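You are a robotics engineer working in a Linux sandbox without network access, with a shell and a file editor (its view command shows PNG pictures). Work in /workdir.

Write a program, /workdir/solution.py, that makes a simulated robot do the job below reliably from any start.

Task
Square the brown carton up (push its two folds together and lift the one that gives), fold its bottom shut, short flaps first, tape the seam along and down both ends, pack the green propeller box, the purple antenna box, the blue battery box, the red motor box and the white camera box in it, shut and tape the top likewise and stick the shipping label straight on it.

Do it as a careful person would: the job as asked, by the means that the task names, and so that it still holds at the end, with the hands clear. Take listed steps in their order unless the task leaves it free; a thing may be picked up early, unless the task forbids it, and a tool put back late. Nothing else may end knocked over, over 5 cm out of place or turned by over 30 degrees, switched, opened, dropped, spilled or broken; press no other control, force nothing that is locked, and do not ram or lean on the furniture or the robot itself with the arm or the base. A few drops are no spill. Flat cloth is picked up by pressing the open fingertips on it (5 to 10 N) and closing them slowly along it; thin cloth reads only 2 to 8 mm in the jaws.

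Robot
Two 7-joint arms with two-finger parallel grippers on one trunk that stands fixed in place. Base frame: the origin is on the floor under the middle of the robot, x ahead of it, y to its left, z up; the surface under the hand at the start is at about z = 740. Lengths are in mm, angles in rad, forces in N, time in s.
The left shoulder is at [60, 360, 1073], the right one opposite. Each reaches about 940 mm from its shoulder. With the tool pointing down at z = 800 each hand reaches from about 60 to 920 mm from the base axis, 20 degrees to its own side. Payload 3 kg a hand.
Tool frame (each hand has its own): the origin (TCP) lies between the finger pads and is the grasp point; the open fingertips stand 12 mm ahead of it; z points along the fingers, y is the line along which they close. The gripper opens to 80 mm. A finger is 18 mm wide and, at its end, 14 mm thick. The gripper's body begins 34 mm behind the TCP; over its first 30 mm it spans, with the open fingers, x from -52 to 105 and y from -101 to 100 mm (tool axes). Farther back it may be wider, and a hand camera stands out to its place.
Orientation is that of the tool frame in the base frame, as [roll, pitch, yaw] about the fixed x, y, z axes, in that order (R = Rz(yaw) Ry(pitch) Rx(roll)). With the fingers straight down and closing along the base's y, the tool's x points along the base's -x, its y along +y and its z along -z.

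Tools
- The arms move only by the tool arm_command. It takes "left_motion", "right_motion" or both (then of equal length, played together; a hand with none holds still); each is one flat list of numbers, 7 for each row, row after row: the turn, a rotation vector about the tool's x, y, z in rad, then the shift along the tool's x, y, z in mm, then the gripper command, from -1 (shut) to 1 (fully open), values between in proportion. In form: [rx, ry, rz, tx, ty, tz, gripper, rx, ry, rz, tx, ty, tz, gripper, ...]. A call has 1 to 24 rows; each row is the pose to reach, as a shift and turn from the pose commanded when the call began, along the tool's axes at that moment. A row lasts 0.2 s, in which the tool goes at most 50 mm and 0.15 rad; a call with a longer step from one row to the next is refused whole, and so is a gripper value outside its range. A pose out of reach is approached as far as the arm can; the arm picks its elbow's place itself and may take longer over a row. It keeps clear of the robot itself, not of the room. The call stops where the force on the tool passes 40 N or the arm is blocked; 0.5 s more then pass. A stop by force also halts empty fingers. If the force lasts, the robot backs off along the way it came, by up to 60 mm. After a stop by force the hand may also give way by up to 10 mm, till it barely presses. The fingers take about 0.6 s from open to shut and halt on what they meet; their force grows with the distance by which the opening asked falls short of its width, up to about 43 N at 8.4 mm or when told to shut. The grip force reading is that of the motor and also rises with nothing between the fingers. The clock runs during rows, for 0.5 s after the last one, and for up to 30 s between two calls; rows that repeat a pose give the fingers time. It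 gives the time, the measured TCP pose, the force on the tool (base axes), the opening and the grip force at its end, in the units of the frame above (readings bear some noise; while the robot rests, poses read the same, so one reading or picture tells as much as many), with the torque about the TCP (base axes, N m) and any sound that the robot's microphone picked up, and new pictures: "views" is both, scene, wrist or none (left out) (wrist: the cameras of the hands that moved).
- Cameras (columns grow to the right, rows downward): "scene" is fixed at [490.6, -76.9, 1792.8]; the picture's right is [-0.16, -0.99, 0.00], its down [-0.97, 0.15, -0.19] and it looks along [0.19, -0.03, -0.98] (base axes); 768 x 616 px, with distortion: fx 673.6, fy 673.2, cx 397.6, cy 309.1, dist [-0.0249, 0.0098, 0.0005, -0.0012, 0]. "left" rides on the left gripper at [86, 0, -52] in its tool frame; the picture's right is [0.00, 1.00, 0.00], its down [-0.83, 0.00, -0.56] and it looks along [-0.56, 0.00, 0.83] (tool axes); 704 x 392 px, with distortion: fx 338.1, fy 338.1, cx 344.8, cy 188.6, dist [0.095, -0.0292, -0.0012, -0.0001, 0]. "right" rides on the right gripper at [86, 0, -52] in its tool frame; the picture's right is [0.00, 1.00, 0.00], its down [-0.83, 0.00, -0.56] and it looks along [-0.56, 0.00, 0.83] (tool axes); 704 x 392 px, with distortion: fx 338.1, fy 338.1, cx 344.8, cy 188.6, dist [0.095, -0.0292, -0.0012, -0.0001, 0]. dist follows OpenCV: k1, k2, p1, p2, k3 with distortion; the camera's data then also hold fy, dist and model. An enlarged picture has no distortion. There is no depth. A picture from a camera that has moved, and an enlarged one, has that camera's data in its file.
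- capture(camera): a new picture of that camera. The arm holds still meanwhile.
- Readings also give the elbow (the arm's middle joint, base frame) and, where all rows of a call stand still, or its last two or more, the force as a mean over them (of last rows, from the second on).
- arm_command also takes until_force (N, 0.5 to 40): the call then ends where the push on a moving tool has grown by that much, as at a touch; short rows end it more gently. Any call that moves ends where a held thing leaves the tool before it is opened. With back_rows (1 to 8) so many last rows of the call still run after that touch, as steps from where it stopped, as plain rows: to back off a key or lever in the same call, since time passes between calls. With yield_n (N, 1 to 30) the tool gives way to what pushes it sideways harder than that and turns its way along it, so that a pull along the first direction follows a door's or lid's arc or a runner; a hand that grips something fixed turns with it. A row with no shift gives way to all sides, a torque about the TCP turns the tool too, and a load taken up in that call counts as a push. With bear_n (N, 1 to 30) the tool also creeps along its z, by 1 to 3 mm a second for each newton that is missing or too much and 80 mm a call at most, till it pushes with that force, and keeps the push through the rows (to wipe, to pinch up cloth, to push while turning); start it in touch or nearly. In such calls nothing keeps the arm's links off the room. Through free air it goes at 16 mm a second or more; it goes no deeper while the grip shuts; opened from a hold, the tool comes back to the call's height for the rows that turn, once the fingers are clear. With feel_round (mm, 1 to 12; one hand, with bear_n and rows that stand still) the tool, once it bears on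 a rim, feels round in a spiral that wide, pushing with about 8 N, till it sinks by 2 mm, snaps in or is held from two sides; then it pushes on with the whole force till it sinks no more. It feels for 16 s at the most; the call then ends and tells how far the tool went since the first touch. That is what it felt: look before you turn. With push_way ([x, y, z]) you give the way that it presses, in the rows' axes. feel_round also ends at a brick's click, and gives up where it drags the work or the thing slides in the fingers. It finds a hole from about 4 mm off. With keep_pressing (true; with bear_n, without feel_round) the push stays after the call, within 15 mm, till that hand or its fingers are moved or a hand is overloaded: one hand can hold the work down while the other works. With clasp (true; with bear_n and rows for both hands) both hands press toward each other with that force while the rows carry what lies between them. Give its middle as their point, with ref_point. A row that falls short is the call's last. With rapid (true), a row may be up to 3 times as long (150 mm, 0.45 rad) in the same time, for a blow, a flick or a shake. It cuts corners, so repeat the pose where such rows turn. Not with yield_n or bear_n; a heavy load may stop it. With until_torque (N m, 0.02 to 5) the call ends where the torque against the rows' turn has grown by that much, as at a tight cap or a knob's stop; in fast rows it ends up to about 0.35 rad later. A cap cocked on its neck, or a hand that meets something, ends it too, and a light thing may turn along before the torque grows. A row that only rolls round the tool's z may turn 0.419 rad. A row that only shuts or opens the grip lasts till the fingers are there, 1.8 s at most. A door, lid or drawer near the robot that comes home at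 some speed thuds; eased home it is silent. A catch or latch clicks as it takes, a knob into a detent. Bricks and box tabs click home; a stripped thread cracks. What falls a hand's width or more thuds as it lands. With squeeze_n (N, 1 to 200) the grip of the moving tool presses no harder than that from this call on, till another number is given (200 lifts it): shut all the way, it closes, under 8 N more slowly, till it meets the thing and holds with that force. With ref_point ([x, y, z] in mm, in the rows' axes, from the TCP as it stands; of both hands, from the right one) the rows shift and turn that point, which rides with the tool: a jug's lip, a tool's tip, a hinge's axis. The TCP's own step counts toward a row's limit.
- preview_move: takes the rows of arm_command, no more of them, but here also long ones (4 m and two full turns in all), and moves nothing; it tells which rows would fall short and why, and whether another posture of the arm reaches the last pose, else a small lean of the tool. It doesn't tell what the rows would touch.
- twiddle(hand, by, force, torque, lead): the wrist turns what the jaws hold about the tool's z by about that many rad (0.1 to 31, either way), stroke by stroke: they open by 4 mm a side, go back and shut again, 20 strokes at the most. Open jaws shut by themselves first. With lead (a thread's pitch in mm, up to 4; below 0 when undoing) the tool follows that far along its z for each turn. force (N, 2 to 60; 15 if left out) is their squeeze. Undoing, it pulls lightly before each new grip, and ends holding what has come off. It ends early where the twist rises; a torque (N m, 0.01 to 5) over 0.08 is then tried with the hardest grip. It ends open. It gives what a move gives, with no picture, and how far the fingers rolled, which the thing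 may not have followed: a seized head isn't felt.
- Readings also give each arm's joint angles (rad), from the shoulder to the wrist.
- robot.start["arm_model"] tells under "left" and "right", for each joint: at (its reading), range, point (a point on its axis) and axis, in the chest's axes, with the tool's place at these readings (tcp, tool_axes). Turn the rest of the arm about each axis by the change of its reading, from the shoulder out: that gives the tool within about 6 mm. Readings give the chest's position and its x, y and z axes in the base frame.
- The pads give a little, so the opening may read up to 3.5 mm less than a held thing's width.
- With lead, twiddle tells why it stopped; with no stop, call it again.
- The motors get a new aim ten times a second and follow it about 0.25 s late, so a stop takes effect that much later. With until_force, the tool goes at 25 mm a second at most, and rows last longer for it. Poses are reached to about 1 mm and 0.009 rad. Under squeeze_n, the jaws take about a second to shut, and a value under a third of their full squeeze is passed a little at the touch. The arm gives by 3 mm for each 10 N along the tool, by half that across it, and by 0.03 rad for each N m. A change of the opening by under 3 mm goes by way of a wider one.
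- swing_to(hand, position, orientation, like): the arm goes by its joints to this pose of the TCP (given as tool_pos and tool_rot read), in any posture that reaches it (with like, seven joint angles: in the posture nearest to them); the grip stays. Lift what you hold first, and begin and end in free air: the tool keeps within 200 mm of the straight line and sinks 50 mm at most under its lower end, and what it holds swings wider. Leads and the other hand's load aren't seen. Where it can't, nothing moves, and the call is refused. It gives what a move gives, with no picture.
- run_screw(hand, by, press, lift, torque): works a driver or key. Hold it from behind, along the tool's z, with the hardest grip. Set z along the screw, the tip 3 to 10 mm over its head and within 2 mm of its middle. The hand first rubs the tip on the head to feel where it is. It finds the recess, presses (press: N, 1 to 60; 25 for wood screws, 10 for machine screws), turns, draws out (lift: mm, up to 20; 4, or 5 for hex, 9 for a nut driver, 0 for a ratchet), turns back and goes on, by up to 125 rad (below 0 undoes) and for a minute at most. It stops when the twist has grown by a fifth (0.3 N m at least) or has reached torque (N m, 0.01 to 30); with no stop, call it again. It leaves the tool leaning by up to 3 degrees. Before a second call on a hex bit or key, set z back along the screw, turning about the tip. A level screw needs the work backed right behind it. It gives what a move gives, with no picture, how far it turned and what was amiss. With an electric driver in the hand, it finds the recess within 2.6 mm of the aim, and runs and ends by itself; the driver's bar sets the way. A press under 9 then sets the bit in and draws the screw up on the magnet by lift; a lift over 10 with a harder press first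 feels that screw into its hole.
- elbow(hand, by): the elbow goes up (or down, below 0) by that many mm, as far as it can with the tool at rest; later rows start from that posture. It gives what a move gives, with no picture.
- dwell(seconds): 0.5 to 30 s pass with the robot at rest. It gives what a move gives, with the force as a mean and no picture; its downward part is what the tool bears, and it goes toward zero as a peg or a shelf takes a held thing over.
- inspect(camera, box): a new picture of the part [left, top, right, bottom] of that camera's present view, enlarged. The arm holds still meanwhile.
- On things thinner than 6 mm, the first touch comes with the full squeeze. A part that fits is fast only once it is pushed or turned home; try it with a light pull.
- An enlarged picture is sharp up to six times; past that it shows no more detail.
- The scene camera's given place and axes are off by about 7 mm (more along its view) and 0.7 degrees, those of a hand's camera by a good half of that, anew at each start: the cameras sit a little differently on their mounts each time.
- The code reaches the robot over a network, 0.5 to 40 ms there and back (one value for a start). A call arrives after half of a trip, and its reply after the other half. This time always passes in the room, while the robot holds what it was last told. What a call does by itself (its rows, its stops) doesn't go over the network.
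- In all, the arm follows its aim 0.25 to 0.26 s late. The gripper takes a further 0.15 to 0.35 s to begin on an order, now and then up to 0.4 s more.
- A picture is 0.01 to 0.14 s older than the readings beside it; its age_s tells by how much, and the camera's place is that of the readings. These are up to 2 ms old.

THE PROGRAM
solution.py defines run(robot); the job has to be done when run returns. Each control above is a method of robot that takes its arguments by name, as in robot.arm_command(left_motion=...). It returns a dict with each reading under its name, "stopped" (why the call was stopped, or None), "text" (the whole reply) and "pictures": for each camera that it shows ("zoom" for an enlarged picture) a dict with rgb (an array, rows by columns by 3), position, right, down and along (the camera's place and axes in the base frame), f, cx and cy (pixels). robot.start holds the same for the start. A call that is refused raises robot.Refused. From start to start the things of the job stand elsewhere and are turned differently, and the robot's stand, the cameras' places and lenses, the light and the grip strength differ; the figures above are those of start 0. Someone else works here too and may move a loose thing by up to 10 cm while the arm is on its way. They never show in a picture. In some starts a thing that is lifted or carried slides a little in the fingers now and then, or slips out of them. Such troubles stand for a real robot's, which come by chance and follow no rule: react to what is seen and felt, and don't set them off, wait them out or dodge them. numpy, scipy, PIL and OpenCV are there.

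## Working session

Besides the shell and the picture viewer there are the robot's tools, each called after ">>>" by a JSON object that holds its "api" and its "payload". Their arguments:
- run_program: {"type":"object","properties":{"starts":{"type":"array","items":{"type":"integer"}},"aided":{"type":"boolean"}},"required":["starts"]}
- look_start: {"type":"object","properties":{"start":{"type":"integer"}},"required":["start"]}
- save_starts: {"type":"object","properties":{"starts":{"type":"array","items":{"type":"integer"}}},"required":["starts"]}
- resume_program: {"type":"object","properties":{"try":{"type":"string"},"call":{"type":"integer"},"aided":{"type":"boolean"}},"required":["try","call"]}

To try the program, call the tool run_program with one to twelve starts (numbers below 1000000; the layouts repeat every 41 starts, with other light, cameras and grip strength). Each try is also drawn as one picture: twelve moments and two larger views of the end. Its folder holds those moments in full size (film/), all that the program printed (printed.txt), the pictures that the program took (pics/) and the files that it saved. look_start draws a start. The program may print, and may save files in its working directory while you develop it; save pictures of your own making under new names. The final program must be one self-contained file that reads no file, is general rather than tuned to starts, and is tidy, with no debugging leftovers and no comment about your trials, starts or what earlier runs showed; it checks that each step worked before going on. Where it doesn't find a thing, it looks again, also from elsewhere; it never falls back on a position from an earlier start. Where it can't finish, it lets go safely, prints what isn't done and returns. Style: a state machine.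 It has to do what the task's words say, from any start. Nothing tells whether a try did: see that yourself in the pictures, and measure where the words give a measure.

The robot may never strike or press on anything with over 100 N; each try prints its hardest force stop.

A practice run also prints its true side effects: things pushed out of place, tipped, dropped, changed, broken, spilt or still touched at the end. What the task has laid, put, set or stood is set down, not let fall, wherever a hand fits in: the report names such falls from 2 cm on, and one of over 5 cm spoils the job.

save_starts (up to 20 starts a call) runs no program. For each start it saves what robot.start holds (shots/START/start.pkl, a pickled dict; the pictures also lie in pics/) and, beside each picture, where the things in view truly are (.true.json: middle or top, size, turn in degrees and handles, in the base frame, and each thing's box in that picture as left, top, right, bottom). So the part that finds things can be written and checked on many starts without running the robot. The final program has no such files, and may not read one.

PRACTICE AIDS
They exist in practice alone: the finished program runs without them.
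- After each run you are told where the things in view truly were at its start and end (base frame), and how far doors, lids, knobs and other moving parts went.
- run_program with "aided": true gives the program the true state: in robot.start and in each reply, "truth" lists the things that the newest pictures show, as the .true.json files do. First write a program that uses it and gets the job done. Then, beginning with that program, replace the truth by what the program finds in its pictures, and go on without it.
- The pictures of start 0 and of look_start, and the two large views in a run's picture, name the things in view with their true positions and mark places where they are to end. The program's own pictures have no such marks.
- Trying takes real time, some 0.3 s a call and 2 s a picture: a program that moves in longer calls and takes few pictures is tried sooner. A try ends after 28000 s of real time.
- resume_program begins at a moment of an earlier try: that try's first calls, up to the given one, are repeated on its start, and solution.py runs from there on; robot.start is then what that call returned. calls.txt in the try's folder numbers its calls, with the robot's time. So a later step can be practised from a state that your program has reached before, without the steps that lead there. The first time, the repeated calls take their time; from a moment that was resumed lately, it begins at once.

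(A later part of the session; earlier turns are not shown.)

```bash
cd /workdir; sed -n 1,330p src/70_job.py
```

```text
# ---------------------------------------------------------------- the job

SURVEY = [{hand: Pose(np.array([540, y, HIGH + 20]), rot(X, 8 * SIDE[hand]) @ downward(-90 * SIDE[hand]), 80)
           for hand, y in zip(HANDS, ys)} for ys in ((400, -630), (130, -330))]
FACE = {'inverted': 'bottom', 'upright': 'top'}
STEPS = ['square the carton', 'shut the bottom', 'tape the bottom', *(f'pack the {name} box' for name in BOXES),
         'shut the top', 'tape the top', 'stick the label']
RESUME = {'slide': 'clear', 'square': 'assess', 'stand': 'assess', 'flip': 'assess', 'take_gun': 'fold_longs',
          'tape': 'fold_longs', 'stick': 'rub'}       # where to go on after trouble, if not with the same state
PATIENCE = {'clear': 20, 'pack': 9, 'slide': 6}       # how often a state may run for one step of the job
Carton = namedtuple('Carton', 'attitude place flaps skew', defaults=[(0, 0, 0, 0), 0.0])


def sure(fit):
    return fit is not None and fit.edges > .4 and fit.colour > .3 and fit.seen > .35


class Job:
    """The state machine: each state is a method that gives the name of the next one."""

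    def __init__(self, robot):
        self.robot, self.arms, self.table = robot, Arms(robot), Table()
        self.eyes = Eyes(robot, self.arms)
        self.carton = None
        self.squaring_place = self.route = None
        self.loads = {}             # per hand, the pose at which it can set down what it holds
        self.clasping = False
        self.look_alike = {}        # per box, the area of its colour that the carton shows without it
        self.todo = list(STEPS)
        self.visits = Counter()

    def run(self, state='survey'):
        while state:
            self.visits[state, self.todo[0]] += 1
            if self.visits[state, self.todo[0]] > PATIENCE.get(state, 4):
                break
            try:
                state = getattr(self, state)()
            except (Trouble, self.robot.Refused) as trouble:
                print(f'{state}: {trouble}')
                self.let_go()
                state = RESUME.get(state, state)
        self.let_go()
        print('Not done: ' + ', '.join(self.todo) if self.todo else 'The job is done.')

    def finished(self, step):
        if step in self.todo:
            self.todo.remove(step)

    # ------------------------------------------------------------ looking

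    def carton_blocks(self):
        if self.carton.attitude == 'flat':
            return placed(flat_shape().hull, self.carton.place)
        return placed(carton_shape(self.carton.attitude, self.carton.flaps, self.carton.skew).blocks, self.carton.place)

    def travel(self, **poses):
        self.arms.travel(poses, HIGH if self.carton.attitude == 'inverted' else HIGH - 70)

    def pictures_from(self, **poses):
        self.travel(**poses)
        return [self.eyes.look(hand) for hand in poses]

    def watch_pose(self, hand, side_on=None):
        """From the hand's side at the carton, with the wrist turned as it is unless told otherwise."""
        if side_on is None:
            side_on = self.arms.pose(hand).axes[:, 0] @ (SIDE[hand] * Y - Z) < -.5
        axes = sideways(hand, 70) if side_on else downward(-90 * SIDE[hand], -16)
        middle = {'flat': TABLE, 'lying': TABLE + 80, 'inverted': TABLE + 150, 'upright': TABLE + 90}
        return drawn_in(hand, gaze(self.carton.place(z=middle[self.carton.attitude]), axes, 400))

    def fit_carton(self, views, carton, radius):
        """The carton as these views show it near a guess, and the evidence for it."""
        if carton.attitude == 'flat':
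            fit = (find_large(flat_shape(), views, carton.place, radius, np.arange(-180, 180, 6)) if radius
                   else find_near(flat_shape(), views, carton.place))
            return carton._replace(place=fit.place), fit.edges - .1
        fit, flaps, skew = find_carton(views, *carton, radius)
        return Carton(carton.attitude, fit.place, flaps, skew), fit.edges

    def glance(self, views):
        """Correct the carton's place by views taken in the midst of the work, if they show it well. Gives that place."""
        carton, evidence = self.fit_carton(views, self.carton, 0)
        if evidence > .28:
            self.carton = self.carton._replace(place=carton.place)
        return self.carton.place

    def locate_carton(self, views=None, others=()):
        """Find the carton, which may also be in one of some other states. Looks from elsewhere if need be.

        An open carton shows most edges of a shut one too, so the shut one has to match clearly better.
        """
        for attempt in range(3):
            if attempt or not views:
                views = self.pictures_from(**{hand: self.watch_pose(hand, (None, False, True)[attempt]) for hand in HANDS})
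            for radius in (0, 130):
                carton, evidence = max((self.fit_carton(views, guess, radius) for guess in (self.carton, *others)),
                                       key=lambda found: found[1] - .1 * (found[0].flaps == SHUT))
                if evidence > .3:
                    self.carton = carton
                    return views
        raise Trouble('the carton is not to be seen')

    def recognise(self, name, views):
        """Note where these views show a loose thing. Tells whether they do."""
        table, screens = self.table, self.carton_blocks() if self.carton.attitude != 'flat' else ()
        last = table.places.get(name)
        fit = last and find_near(table.shape(name), views, last, screens)
        if not sure(fit) and name in BOXES:
            length, width, height = BOXES[name]
            for size in ((length, width, height), (length, height, width)):
                fit = find_box(views, name, size, screens)
                if sure(fit):
                    table.sizes[name] = size
                    break
        elif not sure(fit):
            fit = find_gun(views, screens) if name == 'gun' else find_feeder(views)
        if sure(fit):
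            table.places[name] = fit.place
        return sure(fit)

    def find(self, name, hand):
        """Look for a thing from where the hand is, then from farther off and from other sides."""
        point = self.table.places[name](z=TABLE) if name in self.table.places else np.array([620, 100, TABLE])
        poses = [drawn_in(hand, gaze(point, downward(azimuth * SIDE[hand]), 460)) for azimuth in (0, -90)]
        if self.recognise(name, [self.eyes.look(hand)]):
            return
        for pose in poses + [poses_of_both[hand] for poses_of_both in SURVEY]:
            if self.recognise(name, self.pictures_from(**{hand: pose})):
                return
        raise Trouble(f'the {name} thing is not to be seen')

    def reach_for(self, name, hand, pose, offset):
        """Bring a hand near its pose at a thing and look again. Gives the corrected pose, or None if the thing has moved."""
        before, near = self.table.places[name], pose.shifted(offset)
        self.travel(**{hand: near})
        self.find(name, hand)
        now = self.table.places[name]
        stayed = now.gap(before) < 10 and abs(wrap(now.yaw - before.yaw)) < 8
        return pose.carried(before, now) if stayed and np.linalg.norm(self.arms.pose(hand).point - near.point) < 25 else None

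    # ------------------------------------------------------------ handling

    def rest(self, hand):
        if np.linalg.norm(self.arms.pose(hand).point - REST[hand].point) > 20:
            self.travel(**{hand: REST[hand]})

    def pick_up(self, hand, pose, width, squeeze):
        self.arms.go(hand, pose.back(35))
        self.arms.go(hand, pose.back(25))
        if self.arms.go(hand, pose, until_force=8, step=5, loaded=True):
            raise Trouble('something is in the way of the fingers')
        if abs(self.arms.grip(hand, 0, squeeze_n=squeeze) + 1.5 - width) > 5:
            raise Trouble(f'the fingers shut to {self.arms.opening(hand):.0f} mm instead of {width} mm')
        self.loads[hand] = pose

    def set_down(self, hand):
        pose = self.loads[hand]
        held = pose.opened(None)
        self.travel(**{hand: held.shifted(35 * Z)})
        self.arms.go(hand, held.shifted(22 * Z))
        self.arms.touch(hand, held.shifted(-8 * Z), 4)
        del self.loads[hand]
        self.arms.grip(hand, pose.opening)
        self.arms.go(hand, self.arms.pose(hand).back(40).opened(None))

    def press_and_slide(self, hand, path, force):
        """Set the fingertips on a thing and take it along."""
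        self.arms.go(hand, path[0].shifted(12 * Z))
        if not self.arms.touch(hand, path[0].shifted(-10 * Z), 3):
            raise Trouble('the fingers found nothing to press on')
        sunk = (self.arms.pose(hand).point - path[0].point) * Z
        self.arms.bear(hand, [pose.shifted(sunk) for pose in path[:1] * 4 + path[1:]], -Z, force, step=12, turn=4)
        self.arms.go(hand, self.arms.pose(hand).shifted(30 * Z).opened(None))

    def rearrange(self, names, good):
        """Make one move that brings some boxes nearer to good places."""
        move = self.table.rearrangement(names, good, self.carton_blocks())
        self.rest('right' if move.hand == 'left' else 'left')
        pose = self.reach_for(move.name, move.hand, move.pose, -70 * move.pose.axes[:, 2])
        if pose is None:
            return
        goal = pose.carried(self.table.places[move.name], move.place)
        if move.lifted:
            self.pick_up(move.hand, pose, pose.opening - 24, 25)
            self.arms.go(move.hand, pose.shifted(60 * Z).opened(None), step=20, loaded=True)
            self.loads[move.hand] = goal
            self.set_down(move.hand)
        else:
            self.press_and_slide(move.hand, [pose, goal], 4)
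        self.table.places[move.name] = move.place
        self.arms.go(move.hand, drawn_in(move.hand, goal.back(90).opened(80)))
        self.find(move.name, move.hand)

    def carry(self, pose_of, half, start, end, lift):
        """Clasp the carton between both hands and set it down anew; start and end are (place, height, twist)."""
        def both(stages, **options):
            self.arms.move({hand: [pose_of(hand, half + gap, z + up, twist).within(place)
                                   for (place, z, twist), gap, up in stages] for hand in HANDS}, **options)

        def on_the_way(share):
            """The wrists turn best while the hands are square to the trunk."""
            place = start[0].toward(end[0], share)
            return (place._replace(yaw=place.yaw * max(0, 1 - 2 * np.sin(np.pi * share))), lift,
                    start[2] + (end[2] - start[2]) * share)

        self.travel(**{hand: pose_of(hand, half + 60, start[1] + 110, start[2]).within(start[0]) for hand in HANDS})
        both([(start, 45, 40), (start, 30, 0)])
        both([(start, 18, 0)])
        both([(start, -4.5, 0)] * 3, step=6, loaded=True)
        if (self.arms.force('left') - self.arms.force('right')) @ start[0].axes[:, 1] < 4:
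            raise Trouble('the hands do not hold the carton')
        self.clasping = True
        both([(on_the_way(share), -4.5, 0) for share in np.linspace(0, 1, 13)] + [(end, -4.5, 8)], step=25, loaded=True)
        both([(end, -4.5, 0)], step=4, loaded=True)
        self.clasping = False
        both([(end, 20, 0), (end, 50, 30)], step=20, loaded=True)
        both([(end, 75, 70), ((end[0]._replace(yaw=0), *end[1:]), 130, 200)])

    def let_go(self):
        """Set down whatever is held, and take both hands clear."""
        arms = self.arms

        def unclasp():
            arms.move({hand: [arms.aim[hand].shifted(-130 * Z)] for hand in HANDS}, until_force=5, step=5, loaded=True)

        def withdraw(hand):
            arms.go(hand, drawn_in(hand, arms.pose(hand).back(25).shifted(10 * Z).opened(None)))

        def unload(hand):
            if hand in self.loads and arms.opening(hand) > 8:
                arms.rise([hand], HIGH + 60 if self.carton.attitude == 'inverted' else HIGH)
                self.set_down(hand)
            self.loads.pop(hand, None)
            arms.grip(hand, max(arms.opening(hand), 12))

        actions = [unclasp] if self.clasping else []
        actions += [functools.partial(action, hand) for action in (withdraw, unload) for hand in HANDS[::-1]]
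        self.clasping = False
        for action in actions + [lambda: arms.travel(REST)]:
            try:
                action()
            except (Trouble, self.robot.Refused) as trouble:
                print(f'while letting go: {trouble}')

    # ------------------------------------------------------------ states

    def survey(self):
        """Calibrate the hands' cameras, find everything and choose where to work."""
        eyes, table = self.eyes, self.table
        mounted = {hand: eyes.mount(hand) for hand in HANDS}
        views = {hand: [] for hand in HANDS}
        for poses in SURVEY:
            self.arms.travel(poses)
            for hand in HANDS:
                mounted[hand] = mounted[hand] or eyes.mount(hand)
                views[hand].append(eyes.look(hand))
        for hand in HANDS:
            eyes.learn_wood(hand, views[hand])
        flat = find_large(flat_shape(), [views['left'][1], *views['right']], Place(620, -220, 0), 250,
                          np.arange(-180, 180, 6)).place
        self.carton = Carton('flat', flat)
        from_sides = self.locate_carton()
        flat = self.carton.place
        from_front = self.pictures_from(**{hand: gaze(flat(z=TABLE) + 135 * SIDE[hand] * Y, downward(), 400)
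                                           for hand in HANDS})
        for hand, *pair in zip(HANDS, from_sides, from_front):
            views[hand] += pair
            eyes.trim(hand, views[hand], flat_shape(), flat)
        self.locate_carton(from_sides + from_front)
        overview = views['left'][:2] + views['right'][:2]
        table.edge = find_table_edge(overview)
        table.places['board'] = find_large(table.shape('board'), [*overview[1:], *from_front], Place(880, -250, 0), 200,
                                           np.arange(-35, 36, 4)).place
        table.places['shirts'] = find_large(table.shape('shirts'), views['left'][:1], Place(700, 350, 0), 200, [0]).place
        for name in ('gun', 'feeder', *BOXES):
            if not self.recognise(name, overview):
                self.rest('left' if name == 'gun' else 'right')
                self.find(name, 'right' if name == 'gun' else 'left')
        table.choose_spot()
        self.squaring_place = table.choose_squaring_place()
        return 'clear'

    def clear(self):
        """Move the boxes out of the room that the work on the carton needs."""
        table = self.table
        self.route = table.choose_route(self.carton.place, self.squaring_place)
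        needed = np.vstack([balls_within(np.vstack(table.work_balls()), table.spot), table.sweep(self.route),
                            balls_within(table.squaring_balls(), self.squaring_place)])

        def room(name, place):
            return clearance(needed, placed(table.shape(name).hull, place))

        names = [name for name in BOXES if room(name, table.places[name]) < 8 or name in table.far_boxes()]
        if names:
            self.rearrange(names, lambda name, place: room(name, place) > 25 and table.packing_grasp(name, place, table.spot))
            return 'clear'
        return 'slide'

    def slide(self):
        """Slide the flat carton to the place where it is squared."""
        before = self.carton.place
        self.locate_carton()
        here = self.carton.place
        if here.gap(before) > 25:
            return 'clear'
        if here.gap(self.squaring_place) < 15 and abs(wrap(here.yaw - self.squaring_place.yaw)) < 7:
            return 'square'
        route = [here._replace(yaw=self.route[0].yaw + wrap(here.yaw - self.route[0].yaw)), *self.route[1:]]
        quarter = 90 * round((45 - (route[0].yaw + route[-1].yaw) / 2) / 90)
        press = fingertip([0, -25, TABLE + 12], downward(quarter), 80)
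        path = [press.within(a.toward(b, share)) for a, b in zip(route, route[1:]) for share in np.linspace(0, 1, 5)]
        self.travel(left=REST['left'], right=path[0].shifted(50 * Z))
        self.press_and_slide('right', path, 12)
        self.carton = self.carton._replace(place=route[-1])
        self.locate_carton()
        self.route = [self.carton.place, self.squaring_place]
        return 'slide'

    def square(self):
        """Push the folds together, lift the one that gives, and bend the carton past square."""
        arms, before = self.arms, self.carton.place
        self.locate_carton(self.pictures_from(**{hand: fold_pose(hand, 2, 0, -10).within(before).shifted(170 * Z).opened(80)
                                                 for hand in HANDS}))
        place = self.carton.place
        if place.gap(before) > 25:
            return 'clear'
        for gap, up, step in ((14, 20, 48), (10, 5, 10), (7, 1.5, 3), (5, 0, 2)):
            arms.both(lambda hand: [fold_pose(hand, 2, 0, -gap).shifted(up * Z)], place, step=step)
```

```bash
cd /workdir; sed -n 331,645p src/70_job.py
```

```text
        arms.both(squaring_path, place, step=12, turn=4.5, loaded=True)
        for hand, shifts in (('right', ((0, -30, 0), (0, -50, 20), (0, -100, 50))), ('left', ((0, 25, 0), (0, 60, 100)))):
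            arms.go(hand, *(arms.aim[hand].shifted(place.axes @ shift) for shift in shifts), step=6, loaded=True)
        self.carton = Carton('lying', place.moved(0, 46), skew=-16)
        return 'assess'

    def assess(self):
        """See how the carton lies, and go on from there."""
        spot, place = self.table.spot, self.carton.place
        if 'square the carton' in self.todo:
            flat = place if self.carton.attitude == 'flat' else place.moved(0, -46)
            guesses = [Carton('flat', flat)] + [Carton('lying', flat.moved(0, 46), skew=skew) for skew in (-8, -25, -34)]
        elif 'tape the bottom' in self.todo:
            guesses = [Carton('lying', self.squaring_place.moved(0, 46), skew=-8), Carton('inverted', spot.moved(turn=90))]
        else:
            guesses = [Carton('inverted', place, SHUT), Carton('upright', spot)]
        self.locate_carton(others=guesses)
        attitude = self.carton.attitude
        if attitude != 'flat':
            self.finished('square the carton')
        if attitude == 'inverted':
            return 'fold_shorts' if 'tape the bottom' in self.todo else 'flip'
        return {'flat': 'clear', 'lying': 'stand', 'upright': 'spread'}[attitude]

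    def stand(self):
        """Stand the carton on the spot, bottom up and crosswise."""
        lying, spot = self.carton, self.table.spot
        middle = TABLE + CARD / 2 + HALF_SHORT * np.cos(np.radians(lying.skew))
        start = lying.place.moved(0, STAND_OFFSET * np.tan(np.radians(lying.skew)))
        self.carry(clasp_pose, HALF_LONG + CARD / 2, (start, middle + STAND_OFFSET, -45),
                   (spot.moved(STAND_OFFSET), MIDDLE['inverted'] - 1, 45), TABLE + 190)
        self.carton = Carton('inverted', spot.moved(turn=90), skew=3)
        return 'assess'

    def fold_shorts(self):
        attitude = self.carton.attitude
        least, rest = {'inverted': (84, 90), 'upright': (44, 52)}[attitude]
        for _ in range(3):
            place = self.carton.place
            self.travel(**{hand: short_flap_path(hand, attitude)[0].within(place) for hand in HANDS})
            self.arms.both(lambda hand: short_flap_path(hand, attitude)[1:2], place)
            self.arms.both(lambda hand: short_flap_path(hand, attitude)[2:], place, step=10)
            self.carton = self.carton._replace(flaps=(rest, rest, *self.carton.flaps[2:]))
            self.locate_carton()
            if min(self.carton.flaps[:2]) > least:
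                break
        return 'turn' if attitude == 'inverted' else 'fold_longs'

    def turn(self):
        """Turn the inverted carton lengthwise by one of its long flaps."""
        here, spot = self.carton.place, self.table.spot
        if here.gap(spot) < 15 and abs(here.yaw - spot.yaw) < 6:
            return 'fold_longs'
        wall = rot(Z, -self.carton.skew) @ [0, -HALF_SHORT, MIDDLE['inverted'] + LONG_HINGE]
        grasp = Pose(wall + rot(X, -self.carton.flaps[2]) @ Z * 63, DOWN, 50)
        self.travel(left=REST['left'], right=grasp.within(here).back(60))
        self.pick_up('right', grasp.within(here), CARD, 200)
        del self.loads['right']
        held = grasp.opened(0)
        self.arms.go('right', *(held.shifted(6 * Z).within(here.toward(spot, share)) for share in np.linspace(0, 1, 19)),
                     held.within(spot), loaded=True)
        self.arms.grip('right', 40)
        self.carton = self.carton._replace(place=spot)
        self.locate_carton()
        return 'turn'

    def fold_longs(self):
        """Bend the long flaps flat; the left hand then holds both down while the right one leaves."""
        arms = self.arms
        if self.visits['fold_longs', self.todo[0]] > 1 or self.todo[0].startswith('tape'):
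            self.locate_carton(others=[self.carton._replace(flaps=(90, 90, 50, 50))])
        attitude, place, flaps, _ = self.carton
        paths = {hand: [pose.within(place) for pose in closing_path(hand, attitude, angle)]
                 for hand, angle in zip(HANDS, flaps[:1:-1])}

        def close(*hands):
            self.travel(**{hand: paths[hand][0] for hand in hands})
            arms.move({hand: paths[hand][1:2] for hand in hands})
            arms.move({hand: paths[hand][2:3] for hand in hands}, step=15)
            if arms.move({hand: paths[hand][3:] for hand in hands}, step=15, loaded=True, until_force=22):
                raise Trouble('the long flaps do not go down')

        if attitude == 'upright' and min(flaps[2:]) < -25:
            hold = [pose.within(place) for pose in holding_path()]
            self.travel(left=hold[0], right=paths['right'][0])
            arms.go('left', hold[1])
            arms.go('left', *hold[2:], step=8)
            close('right')
            arms.go('left', hold[0].shifted(place.axes @ [0, 100, 30]), loaded=True)
            close('left')
        else:
            close(*HANDS)
        arms.go('left', *(long_flap_pose('left', attitude, *stage).within(place)
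                          for stage in ((70, 45), (45, 45), (20, 45), (0, 45, 15), (0, 130, 60))), loaded=True)
        self.carton = self.carton._replace(flaps=(90, 90, 90, 50))
        place = self.glance(self.pictures_from(left=self.watch_pose('left', True)))
        self.travel(left=straddle_pose(attitude, 0, 30, 110).within(place))
        arms.go('left', straddle_pose(attitude, 0, 8, 60).within(place))
        arms.go('left', straddle_pose(attitude, 0, 8).within(place))
        arms.go('left', *(straddle_pose(attitude, angle).within(place) for angle in range(0, 91, 10)),
                straddle_pose(attitude, 90, 0, -7).within(place), step=8, loaded=True)
        if not 4 < arms.force('left')[2] < 30:
            raise Trouble('the left hand does not hold the flaps down')
        arms.go('right', *(long_flap_pose('right', attitude, *stage).within(place) for stage in ((90, 45, 15), (0, 150, 70))))
        self.carton = self.carton._replace(flaps=SHUT)
        self.finished(f'shut the {FACE[attitude]}')
        return 'take_gun'

    def take_gun(self):
        grasp = Pose(GUN_GRIP + GUN_HEIGHT * Z, downward(0, -GUN_TILT - 1), 60)
        pose = self.reach_for('gun', 'right', grasp.within(self.table.places['gun']), 130 * Z)
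        if pose is None:
            return 'take_gun'
        self.pick_up('right', pose, 22, 200)
        self.arms.go('right', drawn_in('right', pose.shifted(280 * Z).opened(0)),
                     Pose(REST['right'].point, pose.axes), step=30, loaded=True)
        return 'tape'

    def tape(self):
        """Roll the tape up the far end, along the seam and down the near end, and cut it."""
        arms, (attitude, place, _, _) = self.arms, self.carton
        lengthwise = place.axes[:, 0]

        def roller(x, up, lean, y=0.0):
            return gun_pose(x, top_of(attitude) + up, lean, y).within(place)

        def roll(stages, way, force, give, depth):
            """Go through some stages, as deep along a way as gives a force or as the grip bears. Gives that depth."""
            for stage in stages:
                opening = arms.opening('right')
                for _ in range(8):
                    arms.go('right', *[roller(*stage).shifted(way * depth)] * 3, step=8, turn=3.5, loaded=True)
                    push = (weight - arms.force('right')) @ way
                    if arms.opening('right') > 27:
                        raise Trouble('the gun is caught')
                    if arms.opening('right') > opening + .55:
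                        break
                    depth += np.clip((force - push) * give, -2.5, 2.5)
                    if push > min(force - 1, 4.6):
                        break
                else:
                    raise Trouble('the roller does not meet the carton')
            return depth

        arms.go('right', drawn_in('right', roller(70, 70, 0, -150)), roller(FAR_WALL + 20, 35, FAR_LEAN),
                roller(FAR_WALL + 20, -10, FAR_LEAN), roller(FAR_WALL + 16, -WALL_TAPE, FAR_LEAN))
        arms.go('right', *[roller(FAR_WALL + 10, -WALL_TAPE, FAR_LEAN)] * 4)
        weight = arms.force('right')
        slip = 3 - roll([(FAR_WALL, -WALL_TAPE, FAR_LEAN)], -lengthwise, 3.3, 1, 1)
        roll([(FAR_WALL, up, FAR_LEAN) for up in (-WALL_TAPE, -30, -11)], -lengthwise, 6, 1.2, 5.5 - slip)
        arms.go('right', *(roller(x + slip, up, lean) for x, up, lean in (
            (FAR_WALL - 3, 0, FAR_LEAN), (FAR_WALL, 12, FAR_LEAN), (112, 24, -7), (99, 24, 0))), step=6, loaded=True)
        if not arms.touch('right', roller(99 + slip, 0, 0), 5):
            raise Trouble('the roller does not meet the carton')
        top = (roller(0, ROLLER_RADIUS, 0).point - arms.pose('right').point)[2] + 1
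        before_left_hand = place.local(arms.pose('left').point)[0] + 90
        top = roll([(x, ROLLER_RADIUS, 0) for x in np.linspace(99 + slip, before_left_hand, 4)], -Z, 9, .4, top)

        held = arms.pose('left').opened(None)
        arms.go('left', held.shifted(30 * Z), held.shifted(place.axes @ [-20, 120, 60]),
                *(steady_pose(attitude, *stage).within(place) for stage in ((50, 60), (20,))))
        arms.go('left', steady_pose(attitude, 10).within(place))
        arms.go('left', steady_pose(attitude, -9).within(place), step=5, loaded=True)

        for x, lean, force in ((-25, -14, 8), (-50, -28, 7), (-76, -40, 6), (-102, -50, 6)):
            top = roll([(x + slip, ROLLER_RADIUS, lean)], -Z, force, .5, top)
        arms.go('right', *(roller(x + slip, ROLLER_RADIUS - top - down, lean)
                           for x, down, lean in ((-108, 0, -50), (-117, -1, -52), (-131, 0, -60), (-131, 19, NEAR_LEAN))), step=5, loaded=True)
        wall = roll([(-FAR_WALL, up, NEAR_LEAN) for up in (-11, -29, -WALL_TAPE)], lengthwise, 5.6, .6, slip - 1)
        arms.go('right', roller(wall - 4 - FAR_WALL, -WALL_TAPE, CUTTING_LEAN), turn=3, loaded=True, until_force=8)
        arms.go('right', roller(-FAR_WALL - 30, -WALL_TAPE, CUTTING_LEAN), step=6, loaded=True)
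        arms.go('right', roller(-FAR_WALL - 40, 40, -20), roller(-60, 60, 0, -220))
        arms.go('left', *(steady_pose(attitude, *stage).within(place) for stage in ((20,), (100, 100))), loaded=True)
        return 'put_gun'

    def put_gun(self):
        if 'right' in self.loads:
            self.set_down('right')
        return 'check_tape'

    def check_tape(self):
        attitude, place = self.carton[:2]
        top = top_of(attitude)
        views = self.pictures_from(**{hand: gaze(place(70 * SIDE[hand], 0, top - 20),
                                                 downward(place.yaw - 90 * SIDE[hand] - 45, -25), 290) for hand in HANDS})
        self.locate_carton(views)
        covers = []
        for hand, view in zip(HANDS, views):
            seam = np.array([(x * SIDE[hand], 0, top) for x in range(0, 96, 5)], float)
            end = np.array([(108.6 * SIDE[hand], 0, top - down) for down in range(15, 46, 3)], float)
            covers += [tape_cover(view, self.carton.place, points) for points in (seam, end)]
        if min(covers) < .5 and self.visits['check_tape', self.todo[0]] == 1:
            return 'fold_longs'
        if min(covers) < .5:
            print(f'The tape on the {FACE[attitude]} may have a gap.')
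        self.finished(f'tape the {FACE[attitude]}')
        return 'flip' if attitude == 'inverted' else 'peel'

    def flip(self):
        """Turn the carton over, its taped bottom down."""
        self.carry(flip_pose, HALF_SHORT + CARD / 2, (self.carton.place, MIDDLE['inverted'] - FLIP_OFFSET, -180),
                   (self.table.spot, MIDDLE['upright'] + FLIP_OFFSET, 0), TABLE + 185)
        self.carton = Carton('upright', self.table.spot)
        return 'assess'

    def spread(self):
        place = self.carton.place
        self.travel(**{hand: spreading_path(hand)[0].within(place) for hand in HANDS})
        self.arms.both(lambda hand: spreading_path(hand)[1:2], place)
        self.arms.both(lambda hand: spreading_path(hand)[2:3], place)
        self.arms.both(lambda hand: spreading_path(hand)[3:], place, step=15, loaded=True)
        self.carton = self.carton._replace(flaps=SPREAD)
        self.locate_carton()
        return 'pack' if max(self.carton.flaps[2:]) < -55 else 'spread'

    def pack(self):
        """See what is in the carton, and put the next box in."""
        arms, table = self.arms, self.table
        above = gaze(self.carton.place(z=TABLE + 20), downward(self.carton.place.yaw, 22), 330)
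        views = self.pictures_from(left=above, right=self.watch_pose('right', True))
        self.locate_carton(views)
        self.carton = self.carton._replace(flaps=SPREAD)
        for name in table.loose_boxes():
            area = area_inside(views[0], name, self.carton.place)
            if area - self.look_alike.setdefault(name, area) < .35 * np.prod(BOXES[name][:2]):
                break
            self.finished(f'pack the {name} box')
            del table.places[name]
        else:
            return 'fold_shorts'
        grasp = table.packing_grasp(name, table.places[name], self.carton.place)
        if not grasp:
            self.rearrange([name], lambda box, place: table.packing_grasp(box, place, self.carton.place))
            return 'pack'
        pose = self.reach_for(name, 'left', grasp, -70 * grasp.axes[:, 2])
        if pose is None:
            return 'pack'
        width = pose.opening - 24
        self.pick_up('left', pose, width, 25)
        arms.go('left', pose.shifted(60 * Z).opened(None), step=20, loaded=True)
        _, x, y = PACKING[name]
        inside = Pose(np.array([x, y, TABLE + 72]), downward(0 if x > 0 else -180))
        self.travel(left=inside.within(self.carton.place).raised(TABLE + 250))
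        inside = inside.within(self.glance([self.eyes.look(hand) for hand in HANDS]))
        arms.go('left', inside.shifted(110 * Z))
        arms.go('left', inside, until_force=4, step=5)
        if arms.pose('left').point[2] > inside.point[2] + 16:
            raise Trouble(f'the {name} box does not go down into the carton')
        if arms.opening('left') > width / 2:
            self.look_alike[name] = 0
        del self.loads['left']
        arms.grip('left', width + 5)
        arms.go('left', inside.shifted(170 * Z), step=25, loaded=True)
        return 'pack'

    def peel(self):
        """Pinch the label's free end and draw it off the feeder."""
        arms = self.arms
        self.rest('right')
        pose = label_pinch_pose().within(self.table.places['feeder'])
        pose = self.reach_for('feeder', 'left', pose, 50 * Z - 50 * pose.axes[:, 2])
        if pose is None:
            return 'peel'
        feeder = self.table.places['feeder']
        arms.go('left', pose.back(45))
        arms.go('left', pose.back(30))
        arms.go('left', pose, step=8, loaded=True)
        arms.go('left', *(pose.shifted(up * Z).opened(0) for up in (0, 3, 6, 9, 10, 10, 10)), squeeze_n=200, loaded=True)
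        arms.go('left', *(pose.shifted(feeder.axes @ [x, 0, up]).opened(0) for x, up in ((0, 15), (5, 35), (-5, 70), (-20, 120))),
                step=6, loaded=True)
        left_behind = feeder.all(circle(20, 0, LABEL_HEIGHT, 20))
        if self.eyes.look('left').colour_at('white', left_behind).mean() > .5:
            raise Trouble('the label is still on the feeder')
        return 'stick'

    def stick(self):
        """Lay the label on, far end first; the right hand holds it there while the left one lets go."""
        arms = self.arms
        self.travel(left=label_laying_pose(0, 150).within(self.carton.place), right=self.watch_pose('right', True))
        place = self.glance([self.eyes.look(hand) for hand in HANDS])
        arms.go('left', label_laying_pose(0, 95).within(place))
        arms.go('left', *(label_laying_pose(*stage).within(place)
                          for stage in ((0, 69), (-10, 58), (-19, 44), (-26, 30), (-30, 21), (-32, 15))), step=5)
        press = fingertip([36, 23, top_of('upright')], sideways('right', 60), 4, -9).within(place)
        arms.go('right', press.shifted(place.axes @ [0, -80, 60]), press.shifted(15 * Z))
        arms.go('right', press.shifted(8 * Z))
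        arms.go('right', press.shifted(-4 * Z), step=3, loaded=True)
        arms.go('left', *[label_laying_pose(-32, 17, 10).within(place)] * 4,
                label_laying_pose(-65, 20).within(place), step=3, loaded=True)
        arms.go('left', label_laying_pose(-80, 120).within(place), loaded=True)
        arms.go('right', press.shifted(15 * Z), press.shifted(place.axes @ [0, -150, 100]), loaded=True)
        return 'rub'

    def rub(self):
        """Press the label on all along, and see that it lies straight."""
        top = top_of('upright')
        views = self.locate_carton()
        place = self.carton.place
        label = find_large(label_shape(top), views, place.moved(0, 38), 40, np.arange(-20, 21, 4))
        if label.colour < .3:
            raise Trouble('the label is not on the carton')
        dabs = [fingertip([x, 0, top], DOWN, 20).within(label.place) for x in (38, 19, 0, -19, -38)]
        self.travel(left=dabs[0].shifted(40 * Z), right=self.watch_pose('right', True))
        for dab in dabs:
            self.arms.go('left', dab.shifted(10 * Z))
            self.arms.go('left', *[dab.shifted(-4 * Z)] * 3, dab.shifted(10 * Z), step=4, loaded=True)
        views = self.locate_carton()
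        label = find_near(label_shape(top), views, label.place)
        if sure(label) and abs(wrap(label.place.yaw - self.carton.place.yaw, 180)) < 6:
            self.finished('stick the label')
        return None


def run(robot):
    Job(robot).run()
```

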